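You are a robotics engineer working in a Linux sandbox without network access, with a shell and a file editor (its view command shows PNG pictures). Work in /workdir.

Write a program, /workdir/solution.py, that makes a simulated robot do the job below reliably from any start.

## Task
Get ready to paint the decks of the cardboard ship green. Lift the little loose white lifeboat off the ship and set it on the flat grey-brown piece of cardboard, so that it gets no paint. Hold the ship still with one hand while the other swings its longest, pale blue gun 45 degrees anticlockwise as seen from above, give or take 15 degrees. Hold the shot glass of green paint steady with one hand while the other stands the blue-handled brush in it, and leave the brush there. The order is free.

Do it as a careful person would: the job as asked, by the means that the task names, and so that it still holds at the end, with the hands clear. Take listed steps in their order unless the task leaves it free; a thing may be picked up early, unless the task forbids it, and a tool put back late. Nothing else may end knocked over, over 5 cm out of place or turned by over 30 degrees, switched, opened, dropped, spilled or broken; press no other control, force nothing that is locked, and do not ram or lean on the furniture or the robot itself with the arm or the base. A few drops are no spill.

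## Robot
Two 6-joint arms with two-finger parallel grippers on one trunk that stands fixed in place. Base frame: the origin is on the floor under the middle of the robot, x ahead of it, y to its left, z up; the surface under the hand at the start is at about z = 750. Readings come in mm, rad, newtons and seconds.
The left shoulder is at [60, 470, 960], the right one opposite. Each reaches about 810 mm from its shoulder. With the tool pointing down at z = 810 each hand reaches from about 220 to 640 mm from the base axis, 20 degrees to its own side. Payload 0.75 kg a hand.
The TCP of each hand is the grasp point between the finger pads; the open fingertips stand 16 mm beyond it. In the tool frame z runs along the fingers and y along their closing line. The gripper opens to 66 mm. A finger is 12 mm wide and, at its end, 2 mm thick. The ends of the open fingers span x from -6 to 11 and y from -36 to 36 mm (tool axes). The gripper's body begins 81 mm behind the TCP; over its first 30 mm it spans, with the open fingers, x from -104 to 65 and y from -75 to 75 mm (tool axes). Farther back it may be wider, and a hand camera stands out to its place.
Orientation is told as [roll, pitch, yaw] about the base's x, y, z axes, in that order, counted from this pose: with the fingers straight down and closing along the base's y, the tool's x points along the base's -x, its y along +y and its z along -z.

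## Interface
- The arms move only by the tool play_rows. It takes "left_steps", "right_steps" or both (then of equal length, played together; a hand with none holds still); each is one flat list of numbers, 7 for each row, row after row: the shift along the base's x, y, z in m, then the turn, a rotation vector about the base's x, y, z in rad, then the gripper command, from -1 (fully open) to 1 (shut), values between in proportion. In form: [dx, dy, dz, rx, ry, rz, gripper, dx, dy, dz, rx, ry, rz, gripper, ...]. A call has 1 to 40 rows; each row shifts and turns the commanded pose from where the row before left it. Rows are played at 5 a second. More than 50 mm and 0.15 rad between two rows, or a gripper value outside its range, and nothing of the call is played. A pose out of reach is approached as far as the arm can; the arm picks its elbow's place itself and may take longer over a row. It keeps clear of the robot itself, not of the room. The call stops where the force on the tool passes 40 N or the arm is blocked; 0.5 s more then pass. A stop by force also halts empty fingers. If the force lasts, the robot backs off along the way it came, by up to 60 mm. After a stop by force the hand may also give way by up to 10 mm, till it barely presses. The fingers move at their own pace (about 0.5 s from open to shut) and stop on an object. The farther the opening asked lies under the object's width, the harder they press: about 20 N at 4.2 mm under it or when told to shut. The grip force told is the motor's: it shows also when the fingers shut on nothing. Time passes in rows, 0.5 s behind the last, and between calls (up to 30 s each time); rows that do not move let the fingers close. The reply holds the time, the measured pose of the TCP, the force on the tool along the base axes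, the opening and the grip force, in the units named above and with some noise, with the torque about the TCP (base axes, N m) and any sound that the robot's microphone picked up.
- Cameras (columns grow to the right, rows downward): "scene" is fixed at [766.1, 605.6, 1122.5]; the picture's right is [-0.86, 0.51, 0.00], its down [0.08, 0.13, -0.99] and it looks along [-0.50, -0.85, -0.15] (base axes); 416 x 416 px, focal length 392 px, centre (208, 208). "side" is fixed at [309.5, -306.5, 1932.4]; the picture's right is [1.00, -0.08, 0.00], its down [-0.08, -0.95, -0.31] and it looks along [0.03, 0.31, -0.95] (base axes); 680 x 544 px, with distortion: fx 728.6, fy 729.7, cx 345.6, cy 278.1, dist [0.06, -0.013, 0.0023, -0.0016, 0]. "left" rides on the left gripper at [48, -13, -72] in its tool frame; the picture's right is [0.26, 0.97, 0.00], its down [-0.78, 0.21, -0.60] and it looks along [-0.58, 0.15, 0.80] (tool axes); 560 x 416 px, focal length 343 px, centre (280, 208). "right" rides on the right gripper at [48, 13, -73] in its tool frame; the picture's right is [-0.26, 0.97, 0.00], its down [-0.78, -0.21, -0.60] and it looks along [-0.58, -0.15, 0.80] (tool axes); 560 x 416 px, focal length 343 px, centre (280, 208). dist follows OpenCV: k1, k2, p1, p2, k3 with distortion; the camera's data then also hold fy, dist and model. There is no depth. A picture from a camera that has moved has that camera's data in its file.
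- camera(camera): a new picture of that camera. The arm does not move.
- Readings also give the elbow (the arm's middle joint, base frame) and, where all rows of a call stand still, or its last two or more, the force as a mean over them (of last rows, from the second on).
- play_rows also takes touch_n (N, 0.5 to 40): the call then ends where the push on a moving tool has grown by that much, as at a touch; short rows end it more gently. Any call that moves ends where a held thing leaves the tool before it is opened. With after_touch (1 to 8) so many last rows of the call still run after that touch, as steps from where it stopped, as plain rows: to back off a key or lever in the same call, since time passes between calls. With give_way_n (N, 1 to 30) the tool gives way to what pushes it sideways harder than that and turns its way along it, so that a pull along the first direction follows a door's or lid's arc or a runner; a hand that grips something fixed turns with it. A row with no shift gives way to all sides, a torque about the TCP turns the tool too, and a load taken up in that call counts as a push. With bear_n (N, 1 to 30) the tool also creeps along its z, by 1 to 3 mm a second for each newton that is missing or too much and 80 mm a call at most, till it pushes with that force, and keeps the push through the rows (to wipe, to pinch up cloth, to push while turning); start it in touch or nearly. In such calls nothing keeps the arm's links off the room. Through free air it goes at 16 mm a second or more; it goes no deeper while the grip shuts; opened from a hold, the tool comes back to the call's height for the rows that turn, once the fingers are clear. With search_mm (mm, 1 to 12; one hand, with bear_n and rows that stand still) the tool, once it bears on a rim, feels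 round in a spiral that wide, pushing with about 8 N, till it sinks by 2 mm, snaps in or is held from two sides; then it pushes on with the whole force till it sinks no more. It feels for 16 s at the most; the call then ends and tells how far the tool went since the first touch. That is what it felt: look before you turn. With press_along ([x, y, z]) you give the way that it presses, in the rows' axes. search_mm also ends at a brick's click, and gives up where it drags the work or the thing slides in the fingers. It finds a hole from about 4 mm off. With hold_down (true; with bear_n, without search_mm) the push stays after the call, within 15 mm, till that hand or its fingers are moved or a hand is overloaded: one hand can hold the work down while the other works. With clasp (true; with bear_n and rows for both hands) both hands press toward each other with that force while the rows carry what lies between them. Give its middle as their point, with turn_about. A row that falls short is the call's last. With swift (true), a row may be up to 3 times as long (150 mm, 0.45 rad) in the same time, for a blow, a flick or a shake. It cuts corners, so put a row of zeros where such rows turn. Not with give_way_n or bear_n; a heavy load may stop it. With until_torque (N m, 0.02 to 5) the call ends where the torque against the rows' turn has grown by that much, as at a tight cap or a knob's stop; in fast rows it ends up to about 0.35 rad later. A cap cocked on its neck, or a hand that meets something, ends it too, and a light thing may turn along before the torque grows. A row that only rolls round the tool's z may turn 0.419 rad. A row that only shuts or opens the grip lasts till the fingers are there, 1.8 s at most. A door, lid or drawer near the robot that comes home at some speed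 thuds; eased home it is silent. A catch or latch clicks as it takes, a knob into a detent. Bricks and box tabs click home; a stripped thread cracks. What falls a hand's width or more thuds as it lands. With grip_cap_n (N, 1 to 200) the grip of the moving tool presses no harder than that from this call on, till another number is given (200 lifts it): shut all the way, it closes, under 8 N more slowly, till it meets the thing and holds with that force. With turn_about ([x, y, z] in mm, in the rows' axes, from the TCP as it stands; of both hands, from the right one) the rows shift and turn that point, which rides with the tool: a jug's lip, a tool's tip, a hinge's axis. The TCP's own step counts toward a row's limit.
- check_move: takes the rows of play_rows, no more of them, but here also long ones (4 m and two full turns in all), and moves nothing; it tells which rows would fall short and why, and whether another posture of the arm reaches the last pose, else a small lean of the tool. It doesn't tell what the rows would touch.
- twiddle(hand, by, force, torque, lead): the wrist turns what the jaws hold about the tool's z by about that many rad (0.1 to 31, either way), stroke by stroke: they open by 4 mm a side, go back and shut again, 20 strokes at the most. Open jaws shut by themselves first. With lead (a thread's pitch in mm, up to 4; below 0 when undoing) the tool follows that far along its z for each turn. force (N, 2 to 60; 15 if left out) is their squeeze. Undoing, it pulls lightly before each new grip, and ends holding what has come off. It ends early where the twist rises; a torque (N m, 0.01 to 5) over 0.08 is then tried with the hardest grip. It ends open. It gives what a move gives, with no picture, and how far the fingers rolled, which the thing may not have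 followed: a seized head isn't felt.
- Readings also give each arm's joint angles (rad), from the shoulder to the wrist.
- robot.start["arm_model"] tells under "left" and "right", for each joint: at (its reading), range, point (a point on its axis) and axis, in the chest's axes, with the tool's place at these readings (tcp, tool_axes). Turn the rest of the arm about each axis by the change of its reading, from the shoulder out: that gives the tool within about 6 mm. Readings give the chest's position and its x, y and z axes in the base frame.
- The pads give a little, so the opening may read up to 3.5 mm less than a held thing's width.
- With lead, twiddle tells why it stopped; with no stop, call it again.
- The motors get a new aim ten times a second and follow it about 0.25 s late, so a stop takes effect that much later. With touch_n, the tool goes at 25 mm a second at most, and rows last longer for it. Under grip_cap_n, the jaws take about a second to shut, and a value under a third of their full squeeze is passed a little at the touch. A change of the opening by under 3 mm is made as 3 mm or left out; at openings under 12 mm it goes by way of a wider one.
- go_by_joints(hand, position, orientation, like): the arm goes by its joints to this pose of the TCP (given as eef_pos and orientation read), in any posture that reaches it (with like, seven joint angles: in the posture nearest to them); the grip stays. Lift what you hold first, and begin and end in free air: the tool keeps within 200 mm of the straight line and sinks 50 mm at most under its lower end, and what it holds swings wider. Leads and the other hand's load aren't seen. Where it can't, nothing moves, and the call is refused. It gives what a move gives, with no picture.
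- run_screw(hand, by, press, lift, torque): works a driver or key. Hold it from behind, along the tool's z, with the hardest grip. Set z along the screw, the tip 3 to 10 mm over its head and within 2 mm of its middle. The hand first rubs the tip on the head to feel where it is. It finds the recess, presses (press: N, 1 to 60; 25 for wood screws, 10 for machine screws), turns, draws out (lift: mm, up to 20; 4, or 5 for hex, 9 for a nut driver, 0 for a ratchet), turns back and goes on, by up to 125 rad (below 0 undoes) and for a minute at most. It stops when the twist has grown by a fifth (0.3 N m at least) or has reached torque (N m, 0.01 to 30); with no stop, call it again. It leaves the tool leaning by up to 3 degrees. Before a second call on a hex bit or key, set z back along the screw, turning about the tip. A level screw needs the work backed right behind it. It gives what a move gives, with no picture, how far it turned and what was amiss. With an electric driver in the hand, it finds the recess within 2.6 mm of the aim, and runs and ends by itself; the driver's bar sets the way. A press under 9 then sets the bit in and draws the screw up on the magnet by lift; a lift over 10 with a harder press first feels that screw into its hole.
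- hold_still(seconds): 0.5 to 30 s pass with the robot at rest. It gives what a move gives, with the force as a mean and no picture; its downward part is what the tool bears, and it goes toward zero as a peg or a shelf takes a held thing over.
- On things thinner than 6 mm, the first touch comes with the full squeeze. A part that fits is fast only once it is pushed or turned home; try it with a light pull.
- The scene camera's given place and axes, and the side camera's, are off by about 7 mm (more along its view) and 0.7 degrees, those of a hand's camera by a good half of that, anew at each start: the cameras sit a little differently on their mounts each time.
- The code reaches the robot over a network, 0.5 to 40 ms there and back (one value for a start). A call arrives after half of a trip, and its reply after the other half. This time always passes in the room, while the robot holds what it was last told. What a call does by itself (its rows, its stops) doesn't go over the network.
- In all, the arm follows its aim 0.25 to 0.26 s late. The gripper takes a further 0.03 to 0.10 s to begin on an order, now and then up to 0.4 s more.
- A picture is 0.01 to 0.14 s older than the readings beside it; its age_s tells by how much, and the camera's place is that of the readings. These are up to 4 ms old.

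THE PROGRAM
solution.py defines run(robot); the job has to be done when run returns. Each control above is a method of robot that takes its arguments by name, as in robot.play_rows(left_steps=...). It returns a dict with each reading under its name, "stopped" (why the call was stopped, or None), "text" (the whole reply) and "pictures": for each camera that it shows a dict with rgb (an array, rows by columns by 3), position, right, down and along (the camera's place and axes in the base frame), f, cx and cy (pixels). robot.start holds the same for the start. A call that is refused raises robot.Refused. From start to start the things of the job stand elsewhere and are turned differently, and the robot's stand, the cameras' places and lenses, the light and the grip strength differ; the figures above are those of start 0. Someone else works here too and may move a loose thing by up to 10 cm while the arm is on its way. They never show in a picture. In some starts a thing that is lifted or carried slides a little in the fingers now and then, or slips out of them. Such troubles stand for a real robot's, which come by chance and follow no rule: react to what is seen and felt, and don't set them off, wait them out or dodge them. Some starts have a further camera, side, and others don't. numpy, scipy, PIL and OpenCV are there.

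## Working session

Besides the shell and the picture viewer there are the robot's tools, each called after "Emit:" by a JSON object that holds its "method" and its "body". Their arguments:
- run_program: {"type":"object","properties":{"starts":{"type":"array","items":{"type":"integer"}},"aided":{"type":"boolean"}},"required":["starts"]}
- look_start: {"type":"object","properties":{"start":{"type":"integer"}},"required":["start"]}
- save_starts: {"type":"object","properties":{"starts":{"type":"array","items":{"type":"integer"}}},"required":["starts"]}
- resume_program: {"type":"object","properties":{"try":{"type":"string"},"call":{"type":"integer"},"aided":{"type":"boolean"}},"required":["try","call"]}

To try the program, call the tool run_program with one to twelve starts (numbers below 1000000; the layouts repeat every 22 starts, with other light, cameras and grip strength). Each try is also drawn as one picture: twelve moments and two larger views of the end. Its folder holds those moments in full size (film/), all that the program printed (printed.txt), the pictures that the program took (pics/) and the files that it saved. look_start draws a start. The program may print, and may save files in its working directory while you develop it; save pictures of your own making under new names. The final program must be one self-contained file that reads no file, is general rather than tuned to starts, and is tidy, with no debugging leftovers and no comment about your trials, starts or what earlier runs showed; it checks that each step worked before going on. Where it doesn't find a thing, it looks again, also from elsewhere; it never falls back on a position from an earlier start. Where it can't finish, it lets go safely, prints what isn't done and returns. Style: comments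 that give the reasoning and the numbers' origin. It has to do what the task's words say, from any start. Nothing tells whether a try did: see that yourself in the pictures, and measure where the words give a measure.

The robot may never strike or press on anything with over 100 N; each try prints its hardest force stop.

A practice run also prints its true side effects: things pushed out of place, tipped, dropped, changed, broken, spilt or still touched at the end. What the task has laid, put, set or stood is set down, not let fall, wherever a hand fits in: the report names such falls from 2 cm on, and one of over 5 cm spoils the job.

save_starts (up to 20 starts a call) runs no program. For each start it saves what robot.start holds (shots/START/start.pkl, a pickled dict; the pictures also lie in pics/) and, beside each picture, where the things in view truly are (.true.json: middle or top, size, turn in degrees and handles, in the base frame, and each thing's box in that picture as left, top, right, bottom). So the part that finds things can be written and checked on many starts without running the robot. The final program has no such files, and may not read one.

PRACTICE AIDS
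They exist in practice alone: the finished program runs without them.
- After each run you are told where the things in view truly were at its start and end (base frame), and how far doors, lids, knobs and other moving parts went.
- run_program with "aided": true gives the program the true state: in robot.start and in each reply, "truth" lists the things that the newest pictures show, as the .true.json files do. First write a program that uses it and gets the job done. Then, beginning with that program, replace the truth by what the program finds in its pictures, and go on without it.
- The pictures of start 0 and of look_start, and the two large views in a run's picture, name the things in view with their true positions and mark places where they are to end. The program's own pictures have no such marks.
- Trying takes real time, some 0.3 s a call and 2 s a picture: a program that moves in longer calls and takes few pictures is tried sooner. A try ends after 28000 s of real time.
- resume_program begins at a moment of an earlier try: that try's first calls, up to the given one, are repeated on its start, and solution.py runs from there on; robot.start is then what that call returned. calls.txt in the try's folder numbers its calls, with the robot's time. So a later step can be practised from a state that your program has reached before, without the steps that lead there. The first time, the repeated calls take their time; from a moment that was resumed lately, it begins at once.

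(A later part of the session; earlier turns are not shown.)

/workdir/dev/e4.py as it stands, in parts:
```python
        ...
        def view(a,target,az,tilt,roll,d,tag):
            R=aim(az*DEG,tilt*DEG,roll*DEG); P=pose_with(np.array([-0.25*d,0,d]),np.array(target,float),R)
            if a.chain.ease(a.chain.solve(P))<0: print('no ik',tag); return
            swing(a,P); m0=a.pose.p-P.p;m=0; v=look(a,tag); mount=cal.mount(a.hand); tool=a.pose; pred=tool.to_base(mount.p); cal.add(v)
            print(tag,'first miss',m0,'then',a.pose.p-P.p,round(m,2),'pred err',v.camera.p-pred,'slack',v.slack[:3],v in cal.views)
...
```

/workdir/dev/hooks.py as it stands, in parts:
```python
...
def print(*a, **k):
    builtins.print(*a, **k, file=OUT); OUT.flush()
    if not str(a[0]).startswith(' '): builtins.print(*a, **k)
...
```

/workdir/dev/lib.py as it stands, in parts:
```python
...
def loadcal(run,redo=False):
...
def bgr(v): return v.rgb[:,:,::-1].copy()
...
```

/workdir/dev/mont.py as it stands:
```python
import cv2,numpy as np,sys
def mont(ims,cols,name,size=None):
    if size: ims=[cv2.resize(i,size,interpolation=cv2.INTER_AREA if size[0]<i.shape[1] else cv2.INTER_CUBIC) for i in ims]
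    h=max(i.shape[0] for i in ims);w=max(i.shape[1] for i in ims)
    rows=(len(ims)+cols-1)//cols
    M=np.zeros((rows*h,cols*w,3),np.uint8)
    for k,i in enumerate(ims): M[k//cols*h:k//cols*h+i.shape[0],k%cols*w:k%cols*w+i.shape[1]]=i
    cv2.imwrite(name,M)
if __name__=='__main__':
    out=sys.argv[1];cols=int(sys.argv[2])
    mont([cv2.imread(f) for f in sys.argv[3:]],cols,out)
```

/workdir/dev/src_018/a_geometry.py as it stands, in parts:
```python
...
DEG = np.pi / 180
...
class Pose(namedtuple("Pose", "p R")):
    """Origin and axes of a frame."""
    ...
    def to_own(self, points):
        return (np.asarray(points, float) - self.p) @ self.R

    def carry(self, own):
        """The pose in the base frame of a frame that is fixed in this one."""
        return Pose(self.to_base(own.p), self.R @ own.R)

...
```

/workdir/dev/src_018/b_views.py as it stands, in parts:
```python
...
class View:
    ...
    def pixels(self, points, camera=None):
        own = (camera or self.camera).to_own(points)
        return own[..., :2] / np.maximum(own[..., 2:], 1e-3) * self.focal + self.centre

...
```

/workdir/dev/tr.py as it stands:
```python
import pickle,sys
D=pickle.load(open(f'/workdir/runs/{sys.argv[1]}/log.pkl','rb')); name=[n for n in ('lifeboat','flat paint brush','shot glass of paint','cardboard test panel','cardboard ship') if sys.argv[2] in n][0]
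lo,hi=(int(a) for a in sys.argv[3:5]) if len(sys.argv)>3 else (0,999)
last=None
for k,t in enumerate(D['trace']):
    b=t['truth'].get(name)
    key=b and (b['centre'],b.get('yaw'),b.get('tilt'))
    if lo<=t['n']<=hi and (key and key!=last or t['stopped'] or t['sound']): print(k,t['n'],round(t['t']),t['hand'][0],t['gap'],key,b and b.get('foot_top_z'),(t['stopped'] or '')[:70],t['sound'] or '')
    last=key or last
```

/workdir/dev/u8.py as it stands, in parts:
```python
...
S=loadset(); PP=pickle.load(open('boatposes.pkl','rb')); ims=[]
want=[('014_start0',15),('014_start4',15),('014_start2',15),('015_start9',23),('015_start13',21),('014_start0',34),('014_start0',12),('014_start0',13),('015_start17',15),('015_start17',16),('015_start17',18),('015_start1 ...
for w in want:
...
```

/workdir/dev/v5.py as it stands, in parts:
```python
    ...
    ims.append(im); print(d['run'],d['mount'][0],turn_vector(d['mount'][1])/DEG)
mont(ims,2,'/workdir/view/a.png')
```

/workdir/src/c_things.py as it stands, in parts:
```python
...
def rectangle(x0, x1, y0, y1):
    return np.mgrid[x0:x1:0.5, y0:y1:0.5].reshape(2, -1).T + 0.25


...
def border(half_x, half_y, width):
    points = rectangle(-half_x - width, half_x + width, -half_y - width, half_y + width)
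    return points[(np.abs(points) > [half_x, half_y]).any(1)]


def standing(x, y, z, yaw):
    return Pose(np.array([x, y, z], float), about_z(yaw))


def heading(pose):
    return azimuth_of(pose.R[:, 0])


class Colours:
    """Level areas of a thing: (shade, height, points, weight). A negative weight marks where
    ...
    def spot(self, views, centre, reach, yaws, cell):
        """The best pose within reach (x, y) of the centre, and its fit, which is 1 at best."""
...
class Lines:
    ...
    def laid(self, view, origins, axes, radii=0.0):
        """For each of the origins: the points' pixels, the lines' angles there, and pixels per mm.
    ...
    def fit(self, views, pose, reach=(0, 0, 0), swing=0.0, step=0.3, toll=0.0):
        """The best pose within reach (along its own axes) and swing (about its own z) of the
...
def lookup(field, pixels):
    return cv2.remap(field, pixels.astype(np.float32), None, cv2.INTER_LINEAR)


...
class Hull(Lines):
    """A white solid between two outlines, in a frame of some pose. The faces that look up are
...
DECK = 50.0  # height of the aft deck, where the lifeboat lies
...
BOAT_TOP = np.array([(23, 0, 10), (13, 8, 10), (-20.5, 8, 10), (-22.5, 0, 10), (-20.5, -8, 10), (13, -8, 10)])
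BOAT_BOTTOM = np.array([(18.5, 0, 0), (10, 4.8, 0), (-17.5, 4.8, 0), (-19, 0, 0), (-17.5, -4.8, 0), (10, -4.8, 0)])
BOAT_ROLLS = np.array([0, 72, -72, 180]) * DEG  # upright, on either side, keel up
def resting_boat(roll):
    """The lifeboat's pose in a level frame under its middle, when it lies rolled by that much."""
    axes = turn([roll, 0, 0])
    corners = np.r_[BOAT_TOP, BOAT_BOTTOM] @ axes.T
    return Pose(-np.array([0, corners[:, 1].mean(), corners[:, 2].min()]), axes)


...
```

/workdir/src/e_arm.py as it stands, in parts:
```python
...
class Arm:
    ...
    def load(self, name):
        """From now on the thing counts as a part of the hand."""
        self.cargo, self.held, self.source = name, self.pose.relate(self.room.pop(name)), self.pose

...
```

```bash
cd /workdir/dev; cat > w4.py <<'E'
from lib import *
import json
seen={}
for s in range(40):
    T={}
    for f in glob.glob(f'/workdir/shots/{s}/pics/*.true.json'):
        J=json.load(open(f))
        for t in (J if isinstance(J,list) else J.get('things',[])): T[t['name']]=t
    if 'cardboard ship' not in T: continue
    c=T['cardboard ship']; sh=standing(*c['centre'][:2],750,c['yaw']*DEG+np.pi)
    for n,t in T.items():
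        if n not in seen: seen[n]=1; print(n,sh.to_own(t['centre']).round(),{k:v for k,v in t.items() if k not in('name','centre','box','bbox')})
E
python w4.py | cut -c1-220; cd ..; python dev/tr.py 019_start4 lifeboat 13 20 | cut -c1-160;  python dev/tr.py 019_start0 ship | cut -c1-160; python dev/tr.py 019_start0 lifeboat 13 20| cut -c1-160
```

```text
lifeboat [-153.   -1.   56.] {'size': [46.0, 16.0, 10.0], 'yaw': -90.0, 'tilt': 1, 'foot_top_z': [800.0, 811.0]}
cardboard test panel [-28. 349.   1.] {'size': [150.0, 90.0, 2.0], 'yaw': -88.0, 'tilt': 0, 'foot_top_z': [750.0, 752.0]}
cardboard ship [ 0.  0. 93.] {'size': [422.0, 140.0, 186.0], 'yaw': -96.0, 'tilt': 0, 'foot_top_z': [750.0, 936.0]}
gun turret [87.  1. 99.] {'handles': [[596.0, 152.0, 854.0]], 'moves': 'turns', 'axis': [0.0, 0.0, 1.0], 'pivot': [592.0, 106.0, 842.0], 'now': 0.0, 'shut_open': [0.0, 70.0]}
shot glass of paint [  1. 170.  25.] {'size': [43.0, 42.0, 50.0], 'yaw': -105.0, 'tilt': 0, 'foot_top_z': [750.0, 800.0]}
flat paint brush [-159.  110.    4.] {'size': [253.0, 11.0, 8.0], 'yaw': 83.0, 'tilt': 0, 'foot_top_z': [749.0, 758.0]}
dryer switch [-748.  -59.   50.] {'handles': [[565.0, -716.0, 801.0]], 'moves': 'slides', 'axis': [1.0, 0.0, 0.07], 'now': -0.0, 'shut_open': [0.0, 22.0]}
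red flag [-22.  -1. 188.] {'size': [14.0, 3.0, 43.0], 'yaw': -96.0, 'tilt': 0, 'foot_top_z': [916.0, 959.0]}
red paint pot cap [-549.  -33.   48.] {'size': [43.0, 43.0, 11.0], 'yaw': -90.0, 'tilt': 0, 'foot_top_z': [792.0, 803.0]}
round paint brush [-540.   64.    3.] {'size': [188.0, 6.0, 6.0], 'yaw': 88.0, 'tilt': 0, 'foot_top_z': [750.0, 756.0]}
hair dryer [-703.  -75.   28.] {'size': [173.0, 190.0, 70.0], 'yaw': -90.0, 'tilt': 8, 'foot_top_z': [726.0, 829.0]}
red paint pot [-549.  -33.   25.] {'size': [44.0, 44.0, 50.0], 'yaw': -90.0, 'tilt': 0, 'foot_top_z': [750.0, 800.0]}
sponge [-365.   42.   16.] {'corners': [[554.0, -353.0, 753.0], [466.0, -338.0, 753.0], [456.0, -397.0, 767.0], [544.0, -412.0, 779.0]], 'top_z': 782.0}
empty shot glass [-461.   -3.   25.] {'size': [43.0, 42.0, 50.0], 'yaw': -90.0, 'tilt': 0, 'foot_top_z': [750.0, 800.0]}
grey paint pot cap [-522. -140.   48.] {'size': [43.0, 43.0, 11.0], 'yaw': -90.0, 'tilt': 0, 'foot_top_z': [792.0, 803.0]}
hot glue gun [-951.  -82.   14.] {'size': [140.0, 133.0, 31.0], 'yaw': -90.0, 'tilt': 0, 'foot_top_z': [748.0, 781.0]}
grey paint pot [-522. -140.   25.] {'size': [44.0, 44.0, 50.0], 'yaw': -90.0, 'tilt': 0, 'foot_top_z': [750.0, 800.0]}
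50 13 97 r 66.1 ([531.0, -90.0, 805.0], -92.0, 2) [799.0, 811.0]  
63 15 118 r 14.8 ([533.0, -89.0, 806.0], -93.0, 22) [798.0, 815.0]  
64 15 120 r 14.8 ([532.0, -102.0, 807.0], -94.0, 21) [798.0, 815.0]  
65 15 122 r 14.8 ([529.0, -119.0, 811.0], -93.0, 21) [803.0, 820.0]  
66 15 123 r 14.8 ([528.0, -120.0, 820.0], -93.0, 21) [812.0, 828.0]  
67 15 125 r 14.8 ([442.0, -130.0, 825.0], -93.0, 22) [817.0, 833.0]  
68 15 127 r 22.8 ([458.0, -131.0, 756.0], -90.0, 72) [747.0, 765.0]  
0 0 0 r 66.1 ([585.0, 34.0, 843.0], -96.0, 0) [750.0, 936.0]  
66 15 126 r 15.0 ([583.0, 35.0, 843.0], -96.0, 0) [750.0, 936.0]  
67 15 128 r 15.0 ([583.0, 34.0, 843.0], -96.0, 0) [750.0, 936.0]  
70 15 133 r 15.0 ([577.0, 35.0, 874.0], -93.0, 20) [717.0, 1031.0]  
71 15 134 r 15.0 ([583.0, 56.0, 856.0], -97.0, 9) [731.0, 982.0]  
72 15 136 r 15.0 ([583.0, 47.0, 849.0], -97.0, 4) [742.0, 956.0]  
73 15 138 r 15.0 ([584.0, 42.0, 843.0], -96.0, 0) [750.0, 936.0]  
75 15 140 r 15.0 ([584.0, 44.0, 843.0], -96.0, 0) [750.0, 936.0]  
94 17 173 r 15.0 ([583.0, 44.0, 843.0], -96.0, 0) [750.0, 936.0]  
131 20 235 l 66.1 ([583.0, 44.0, 844.0], -96.0, 0) [750.0, 937.0]  
136 21 244 l 66.1 ([583.0, 45.0, 844.0], -96.0, 0) [750.0, 938.0]  
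138 21 247 l 66.1 ([583.0, 44.0, 844.0], -96.0, 0) [750.0, 938.0]  
144 22 256 l 25.9 ([583.0, 44.0, 843.0], -96.0, 0) [749.0, 937.0]  
154 23 273 r 44.1 ([583.0, 45.0, 843.0], -96.0, 0) [750.0, 936.0]  
53 13 106 r 66.1 ([582.0, -90.0, 805.0], -91.0, 2) [799.0, 811.0]  
66 15 126 r 15.0 ([583.0, -89.0, 805.0], -92.0, 6) [799.0, 812.0]  
67 15 128 r 15.0 ([582.0, -103.0, 806.0], -92.0, 5) [799.0, 812.0]  
68 15 129 r 23.1 ([582.0, -103.0, 805.0], -92.0, 2) [800.0, 811.0]  
69 15 131 r 15.0 ([581.0, -103.0, 806.0], -90.0, 3) [800.0, 812.0]  
70 15 133 r 15.0 ([589.0, -99.0, 887.0], -90.0, 1) [881.0, 893.0]  
71 15 134 r 15.0 ([583.0, -81.0, 852.0], -90.0, 3) [846.0, 858.0]  
72 15 136 r 15.0 ([582.0, -81.0, 834.0], -90.0, 3) [827.0, 840.0]  
73 15 138 r 15.0 ([581.0, -80.0, 818.0], -90.0, 3) [811.0, 824.0]  
74 15 139 r 15.0 ([581.0, -80.0, 810.0], -90.0, 3) [804.0, 816.0]  
75 15 140 r 15.0 ([582.0, -78.0, 805.0], -90.0, 2) [799.0, 811.0]  
76 15 142 r 35.0 ([583.0, -78.0, 805.0], -90.0, 2) [799.0, 811.0]  
94 17 173 r 15.0 ([582.0, -78.0, 805.0], -89.0, 2) [799.0, 811.0]  
95 17 174 r 15.0 ([583.0, -94.0, 805.0], -89.0, 2) [800.0, 811.0]  
96 17 176 r 15.0 ([580.0, -109.0, 808.0], -89.0, 2) [802.0, 814.0]  
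97 17 177 r 15.0 ([579.0, -108.0, 821.0], -89.0, 1) [816.0, 827.0]  
98 17 180 r 15.0 ([490.0, -118.0, 831.0], -89.0, 2) [826.0, 837.0]  
99 17 181 r 15.0 ([487.0, -119.0, 779.0], -89.0, 2) [774.0, 785.0]  
100 17 183 r 15.0 ([422.0, -75.0, 779.0], -79.0, 2) [773.0, 785.0]  
101 17 185 r 15.0 ([349.0, -31.0, 778.0], -70.0, 2) [773.0, 784.0]  
102 17 187 r 15.0 ([288.0, 1.0, 776.0], -62.0, 2) [771.0, 782.0]  
103 17 188 r 15.0 ([232.0, 41.0, 777.0], -54.0, 2) [771.0, 783.0]  
104 17 190 r 15.0 ([235.0, 45.0, 771.0], -54.0, 2) [765.0, 777.0]  
105 17 191 r 15.0 ([233.0, 41.0, 762.0], -54.0, 2) [756.0, 768.0]  
106 17 192 r 15.0 ([233.0, 40.0, 758.0], -54.0, 2) [752.0, 764.0]  
107 17 193 r 15.0 ([234.0, 42.0, 758.0], -54.0, 2) [752.0, 764.0]  
109 17 195 r 28.0 ([234.0, 43.0, 757.0], -55.0, 0) [752.0, 762.0]  
110 17 197 r 28.0 ([235.0, 42.0, 757.0], -55.0, 0) [752.0, 762.0]  
```

```bash
cd /workdir/dev; cat > w5.py <<'E'
from lib import *
ims=[]
for r,ks,c in (('019_start4',(14,15,16,23,24,25),(458,-131,756)),('015_start17',(15,16,17,18,19,20),(590,-93,806))):
    cal,V,D=loadcal(r); L=D['log']
    sh=Pose(*L[12]['room']['ship']); t=[t['truth']['cardboard ship'] for t in D['trace'] if 'cardboard ship' in t['truth']][0]
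    off=(sh.p-t['centre'])*[1,1,0]
    for k in ks:
        v=V[k]; u=v.pixels(np.array(c)+off).astype(int); im=np.pad(bgr(v),((80,80),(80,80),(0,0)))[u[1]+20:u[1]+140,u[0]+20:u[0]+140][::-1,::-1]
        im=cv2.resize(im,(360,360),interpolation=cv2.INTER_CUBIC); cv2.putText(im,f'{k} {np.linalg.norm(v.camera.p-c):.0f}',(5,20),0,0.6,(0,255,255),2); ims.append(im)
mont(ims,4,'/workdir/view/a.png')
E
python w5.py
```

```text
(no output)
```

View /workdir/view/a.png

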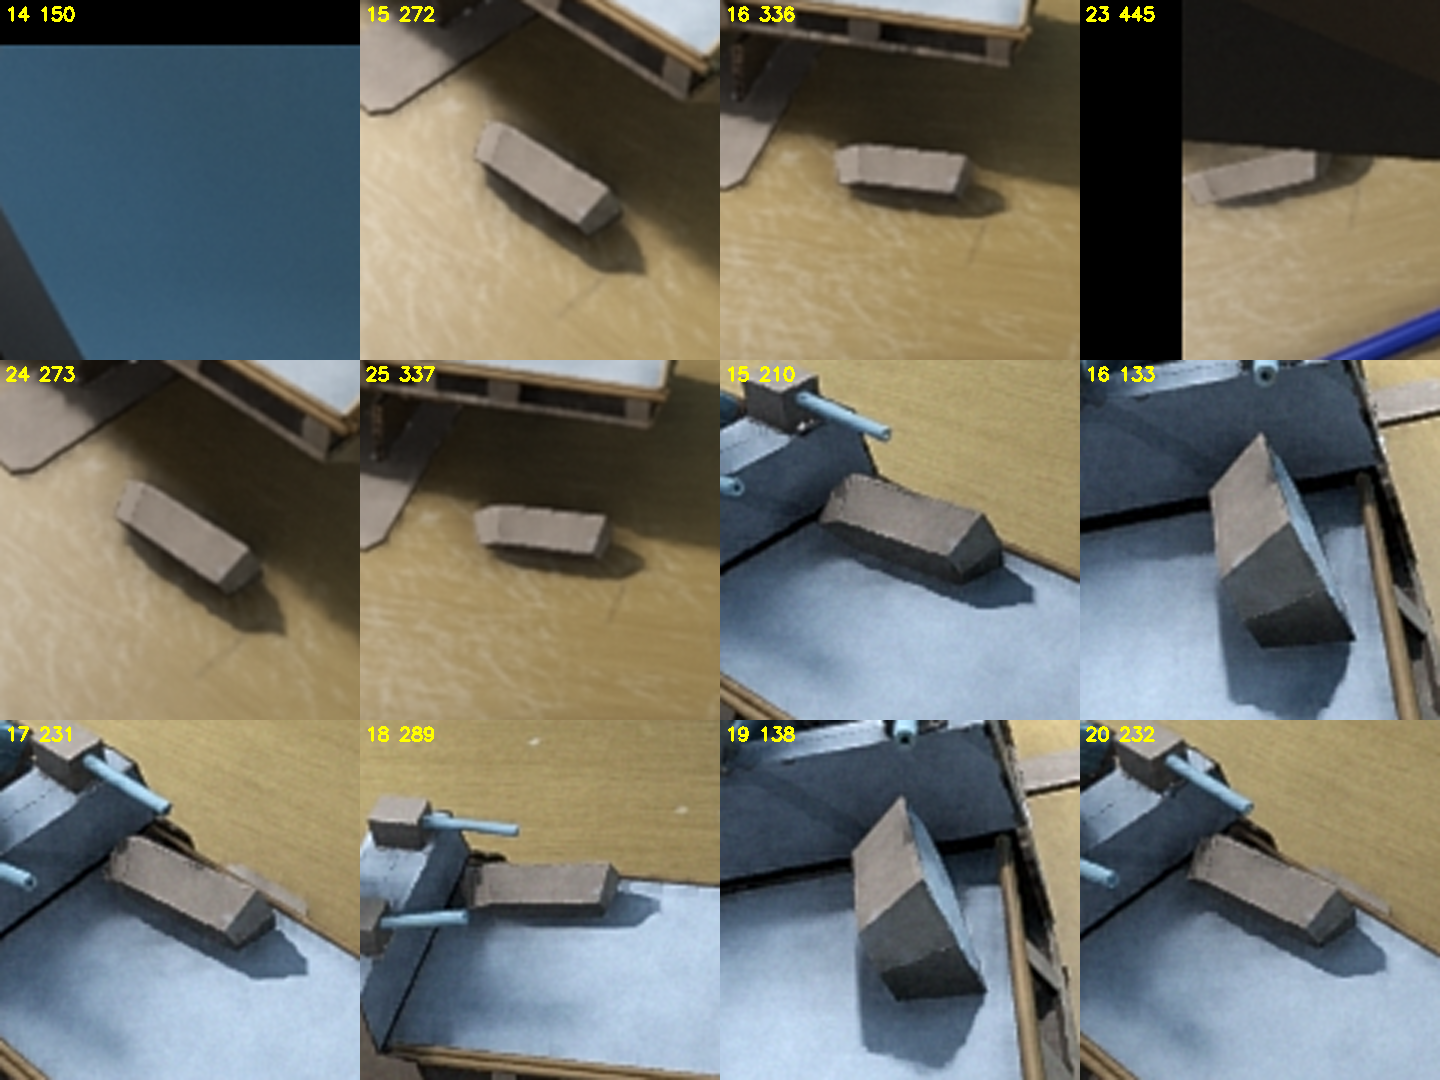

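```bash
cd /workdir/dev; cat > w6.py <<'E'
from lib import *
import time
class Facets(Edges):
    def __init__(self,roll):
        h=Hull(BOAT_TOP,BOAT_BOTTOM,resting_boat(roll)); self.__dict__.update(h.__dict__)
    def shown(self, view, field, origins, axes):
        u, angle, _ = self.laid(view, origins, axes)
        found = lookup(field, u)
        facing = (np.einsum("ok,pfk->opf", (view.camera.p - origins[:, 0]) @ axes, self.faces) > 0).any(2)
        return len(self.points)*((found[..., 0] * np.cos(2 * angle) + found[..., 1] * np.sin(2 * angle))*facing).sum(1)/facing.sum(1)
M=[Facets(r) for r in BOAT_ROLLS]
PALE=Colours(("pale", 8, rectangle(-20, 18, -5, 5), 1), ("pale", 8, border(28, 14, 8), -1))
def allfits(views,mid,ext):
    out=[]
    for m in M:
        p,f=m.fit(views,mid,ext,np.pi,2)
        p,f=max((m.fit(views,p.carry(standing(0,0,0,e)),(4,4,0),10*DEG,1) for e in (0,np.pi)),key=lambda x:x[1])
        out.append((f,p))
    return out
def show(tag,out): print(tag,' | '.join(f'{f:.2f} {p.p[:2].round()} {heading(p)/DEG:.0f}' for f,p in out),flush=True)
if __name__=='__main__':
  cal,V,D=loadcal('019_start4'); L=D['log']
  for ks in ([15],[16],[17],[15,16],[15,16,17]):
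    vs=[V[k] for k in ks]; sp,f=PALE.spot(vs,np.array([440,-130,cal.table]),(120,120),np.arange(0,180,10)*DEG,2)
    show(f'table {ks} {f:.2f} {sp.p.round()}',allfits(vs,sp,(6,6,0)))
  cal,V,D=loadcal('015_start17'); L=D['log']
  for ks in ([15],[16],[17],[18],[17,18],[14],[12]):
    deck=Pose(*L[15]['room']['ship']).carry(standing(-152,0,DECK,0)); t=time.time()
    show(f'deck {ks}',allfits([V[k] for k in ks],deck,(36,20,0))); 
  print(time.time()-t)
  cal,V,D=loadcal('019_start4'); L=D['log']
  for ks in ([15],[16],[12],[13]):
    deck=Pose(*L[15]['room']['ship']).carry(standing(-152,0,DECK,0))
    show(f'empty/upright deck {ks}',allfits([V[k] for k in ks],deck,(36,20,0)))
E
python w6.py
```

```text
table [15] 0.86 [ 452. -130.  751.] 0.63 [ 450. -137.] -93 | 0.65 [ 454. -129.] 90 | 0.65 [ 454. -130.] -91 | 0.50 [ 454. -135.] -85
table [16] 0.99 [ 454. -128.  751.] 0.61 [ 453. -126.] 95 | 0.64 [ 453. -129.] 91 | 0.59 [ 453. -128.] -84 | 0.38 [ 455. -134.] -90
table [17] 0.80 [ 452. -126.  751.] 0.54 [ 455. -134.] 86 | 0.61 [ 453. -129.] 91 | 0.57 [ 462. -127.] -90 | 0.52 [ 452. -128.] 88
table [15, 16] 0.92 [ 454. -128.  751.] 0.53 [ 452. -126.] 92 | 0.63 [ 453. -129.] 90 | 0.59 [ 453. -129.] -87 | 0.41 [ 454. -134.] -85
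table [15, 16, 17] 0.88 [ 452. -128.  751.] 0.47 [ 452. -135.] 84 | 0.62 [ 453. -129.] 90 | 0.53 [ 453. -129.] -88 | 0.40 [ 453. -134.] -87
deck [15] 0.59 [594. -91.] -89 | 0.74 [593. -87.] 92 | 0.65 [593. -95.] -89 | 0.40 [568. -78.] 166
deck [16] 0.43 [576. -90.] -11 | 0.73 [593. -87.] 91 | 0.47 [ 585. -109.] 156 | 0.43 [593. -98.] -90
deck [17] 0.61 [591. -92.] -87 | 0.55 [566. -78.] -35 | 0.63 [593. -94.] -88 | 0.37 [567. -72.] 157
deck [18] 0.57 [593. -91.] -85 | 0.60 [593. -88.] 91 | 0.58 [593. -88.] -85 | 0.39 [596. -88.] -94
deck [17, 18] 0.53 [592. -90.] -84 | 0.62 [593. -88.] 91 | 0.57 [593. -88.] -85 | 0.37 [602. -86.] -84
deck [14] 0.79 [584. -84.] 90 | 0.50 [ 552. -110.] -86 | 0.48 [592. -78.] 144 | 0.36 [559. -92.] -129
deck [12] 0.58 [ 573. -112.] 93 | 0.54 [565. -73.] 8 | 0.51 [ 590. -144.] 77 | 0.40 [580. -75.] 157
3.7123727798461914
empty/upright deck [15] 0.49 [497. -81.] -8 | 0.61 [495. -79.] -4 | 0.53 [499. -79.] 172 | 0.42 [513. -81.] 171
empty/upright deck [16] 0.47 [508. -75.] 177 | 0.52 [ 521. -135.] -86 | 0.58 [ 518. -145.] 83 | 0.38 [512. -78.] 165
empty/upright deck [12] 0.51 [ 515. -115.] 93 | 0.58 [505. -79.] -17 | 0.56 [519. -77.] 162 | 0.40 [528. -82.] 171
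empty/upright deck [13] 0.74 [526. -87.] 88 | 0.49 [514. -78.] 11 | 0.52 [510. -79.] -170 | 0.41 [505. -70.] 7
```

```bash
cd /workdir && ls . src dev && wc -l src/* && cat dev/build.sh && cat dev/ed.py && cat dev/r1.py dev/r2.py dev/hooks.py
```

```text
.:
__pycache__
dev
pics
runs
shots
solution.py
src
start0
view

dev:
ba.py
ba_005_start2.pkl
ba_005_start3.pkl
base0.py
boatposes.pkl
boatset.pkl
boatset.py
bt.py
bt2.py
bt3.py
bt4.py
bt5.py
build.sh
crop.py
e1.py
e2.py
e3.py
e4.py
e5.py
e6.py
e7.py
ed.py
err.py
fake.py
fing.py
fit.py
hooks.py
lay.py
lib.py
mont.py
o0.txt
o1.txt
ov.py
plane.py
r1.py
r2.py
r3.py
recal.py
rect.py
sh.py
show.py
sm.py
solution_014.py
src_014
src_018
t1.py
t10.py
t11.py
t12.py
t13.py
t14.py
t15.py
t16.py
t17.py
t18.py
t19.py
t2.py
t20.py
t3.py
t4.py
t5.py
t6.py
t7.py
t8.py
t9.py
tab.py
tr.py
turnset.pkl
u1.py
u10.py
u11.py
u12.py
u13.py
u14.py
u2.py
u3.py
u4.py
u5.py
u6.py
u7.py
u8.py
u9.py
v1.py
v2.py
v3.py
v4.py
v5.py
v6.py
v7.py
w1.py
w2.py
w3.py
w4.py
w5.py
w6.py

src:
a_geometry.py
b_views.py
c_things.py
d_room.py
e_arm.py
f_search.py
g_job.py
  157 src/a_geometry.py
  382 src/b_views.py
  261 src/c_things.py
   74 src/d_room.py
  204 src/e_arm.py
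  202 src/f_search.py
  376 src/g_job.py
 1656 total
#!/bin/bash
cd /workdir; if [ -n "$1" ]; then cat src/*.py dev/hooks.py dev/$1.py > solution.py; else cat src/*.py > solution.py; fi; python -m py_compile solution.py && wc -l solution.py
def sub(f,a,b):
    s=open(f).read(); assert s.count(a)==1,(f,a,s.count(a)); open(f,'w').write(s.replace(a,b))
def between(f,a,b,new):
    s=open(f).read(); i=s.index(a); j=s.index(b,i) if b else len(s); open(f,'w').write(s[:i]+new+s[j:])
GE,B,C,R,A,F,G=('/workdir/src/'+n+'.py' for n in ('a_geometry','b_views','c_things','d_room','e_arm','f_search','g_job'))
real_run = run
def run(robot):
    install(robot)
    try: real_run(robot)
    except Exception: print(traceback.format_exc()[-900:])
    finally: dump(robot)
# ---- simulated slips ----
import random
_play = Arm.play
SLIP = {'lifeboat': random.choice([1, 1, 2, 2, 3, 4, 5, 6]), 'brush': random.choice([1, 2, 3, 4, 5, 6, 7, 9, 11, 14])}
def play(self, commands, **o):
    if self.cargo and SLIP[self.cargo] is not None and len(commands) > 1:
        SLIP[self.cargo] -= 1
        if SLIP[self.cargo] < 0:
            SLIP[self.cargo] = None
            print('Slip', self.cargo, self.pose.p)
            k = max(1, len(commands) // 2)
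            self.grip = 1 - 2 * (self.gap + 8) / FULL_GAP
            _play(self, commands[:k] + commands[k - 1:k] * 2)
            self.grip = 1.0
            _play(self, [self.command] * 5)
            self.rebase()
            raise Trouble('simulated slip')
    _play(self, commands, **o)
Arm.play = play


# ---- dev hooks ----
import pickle, time, traceback
LOG = []; TRACE = []; OUT = open('dev.txt', 'w')
import builtins
def print(*a, **k):
    builtins.print(*a, **k, file=OUT); OUT.flush()
    if not str(a[0]).startswith(' '): builtins.print(*a, **k)
def install(robot):
    np.set_printoptions(precision=1, suppress=True, linewidth=200)
    pic = Arm.picture
    def picture(self):
        v = pic(self)
        LOG.append(dict(tag='s' if not self.calibration.mounts else str(len(LOG)), hand=v.hand, pic=dict(rgb=v.rgb, f=v.focal, cx=280., cy=208., position=v.told.p, right=v.told.R[:, 0], down=v.told.R[:, 1], along=v.told.R[:, 2]), joints=v.joints, gap=v.gap, room={k: tuple(p) for k, p in self.room.items()}))
        return v
    Arm.picture = picture
    rd = Arm.read
    def read(self, reply):
        rd(self, reply)
        TRACE.append(dict(n=len(LOG), t=reply['time'], hand=self.hand, reading=self.reading, gap=self.gap, stopped=reply.get('stopped'), load=self.cargo, sag=getattr(self, 'sag', None), sound=[(k, reply[k]) for k in reply if 'sound' in k], truth={t['name']: t for t in reply.get('truth', []) if t['name'] in ('lifeboat', 'flat paint brush', 'shot glass of paint', 'cardboard test panel', 'cardboard ship')}))
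    Arm.read = read
    FITS = []
    for cls, name in ((Lines, 'fit'), (Colours, 'spot')):
        def wrapit(f, name):
            def g(self, *a, **k):
                r = f(self, *a, **k); FITS.append(f'{name[0]}{r[1]:.2f}'); return r
            return g
        setattr(cls, name, wrapit(getattr(cls, name), name))
    note = Eyes.note
    def note2(self, name, views, *a, **k):
        old = self.room.get(name)
        r = note(self, name, views, *a, **k)
        if len(views) < 6 or not r: print(f' {len(LOG)-1}:{name}', *FITS, 'NONE' if not r else (r.p.round() if not old else f'd{old.to_own(r.p)[:2]} {wrap(heading(r)-heading(old))/DEG:.0f}'))
        FITS.clear()
        return r
    Eyes.note = note2
    for nm in ('brush_turn', 'brush_shift'):
        def wr(f, nm):
            def g(self, *a):
                r = f(self, *a); print(f' {len(LOG)-1}:{nm}', *FITS, r if r is None or nm != 'brush_turn' else round(r / DEG, 1)); FITS.clear(); return r
            return g
        setattr(Eyes, nm, wr(getattr(Eyes, nm), nm))
    app = Arm.approach
    def app2(self, pose, *a, **k):
        app(self, pose, *a, **k); print(' approach', self.hand, self.pose.to_base(TIP) - pose.to_base(TIP), 'bias', self.bias)
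    Arm.approach = app2
    ch = Job.check_hold
    def ch2(self, arm, name):
        print(' hold', name, arm.gap); ch(self, arm, name)
    Job.check_hold = ch2
def dump(robot):
    st = {k: v for k, v in robot.start.items() if k != 'pictures'}
    pickle.dump(dict(log=LOG, start=st, trace=TRACE), open('log.pkl', 'wb'))
```

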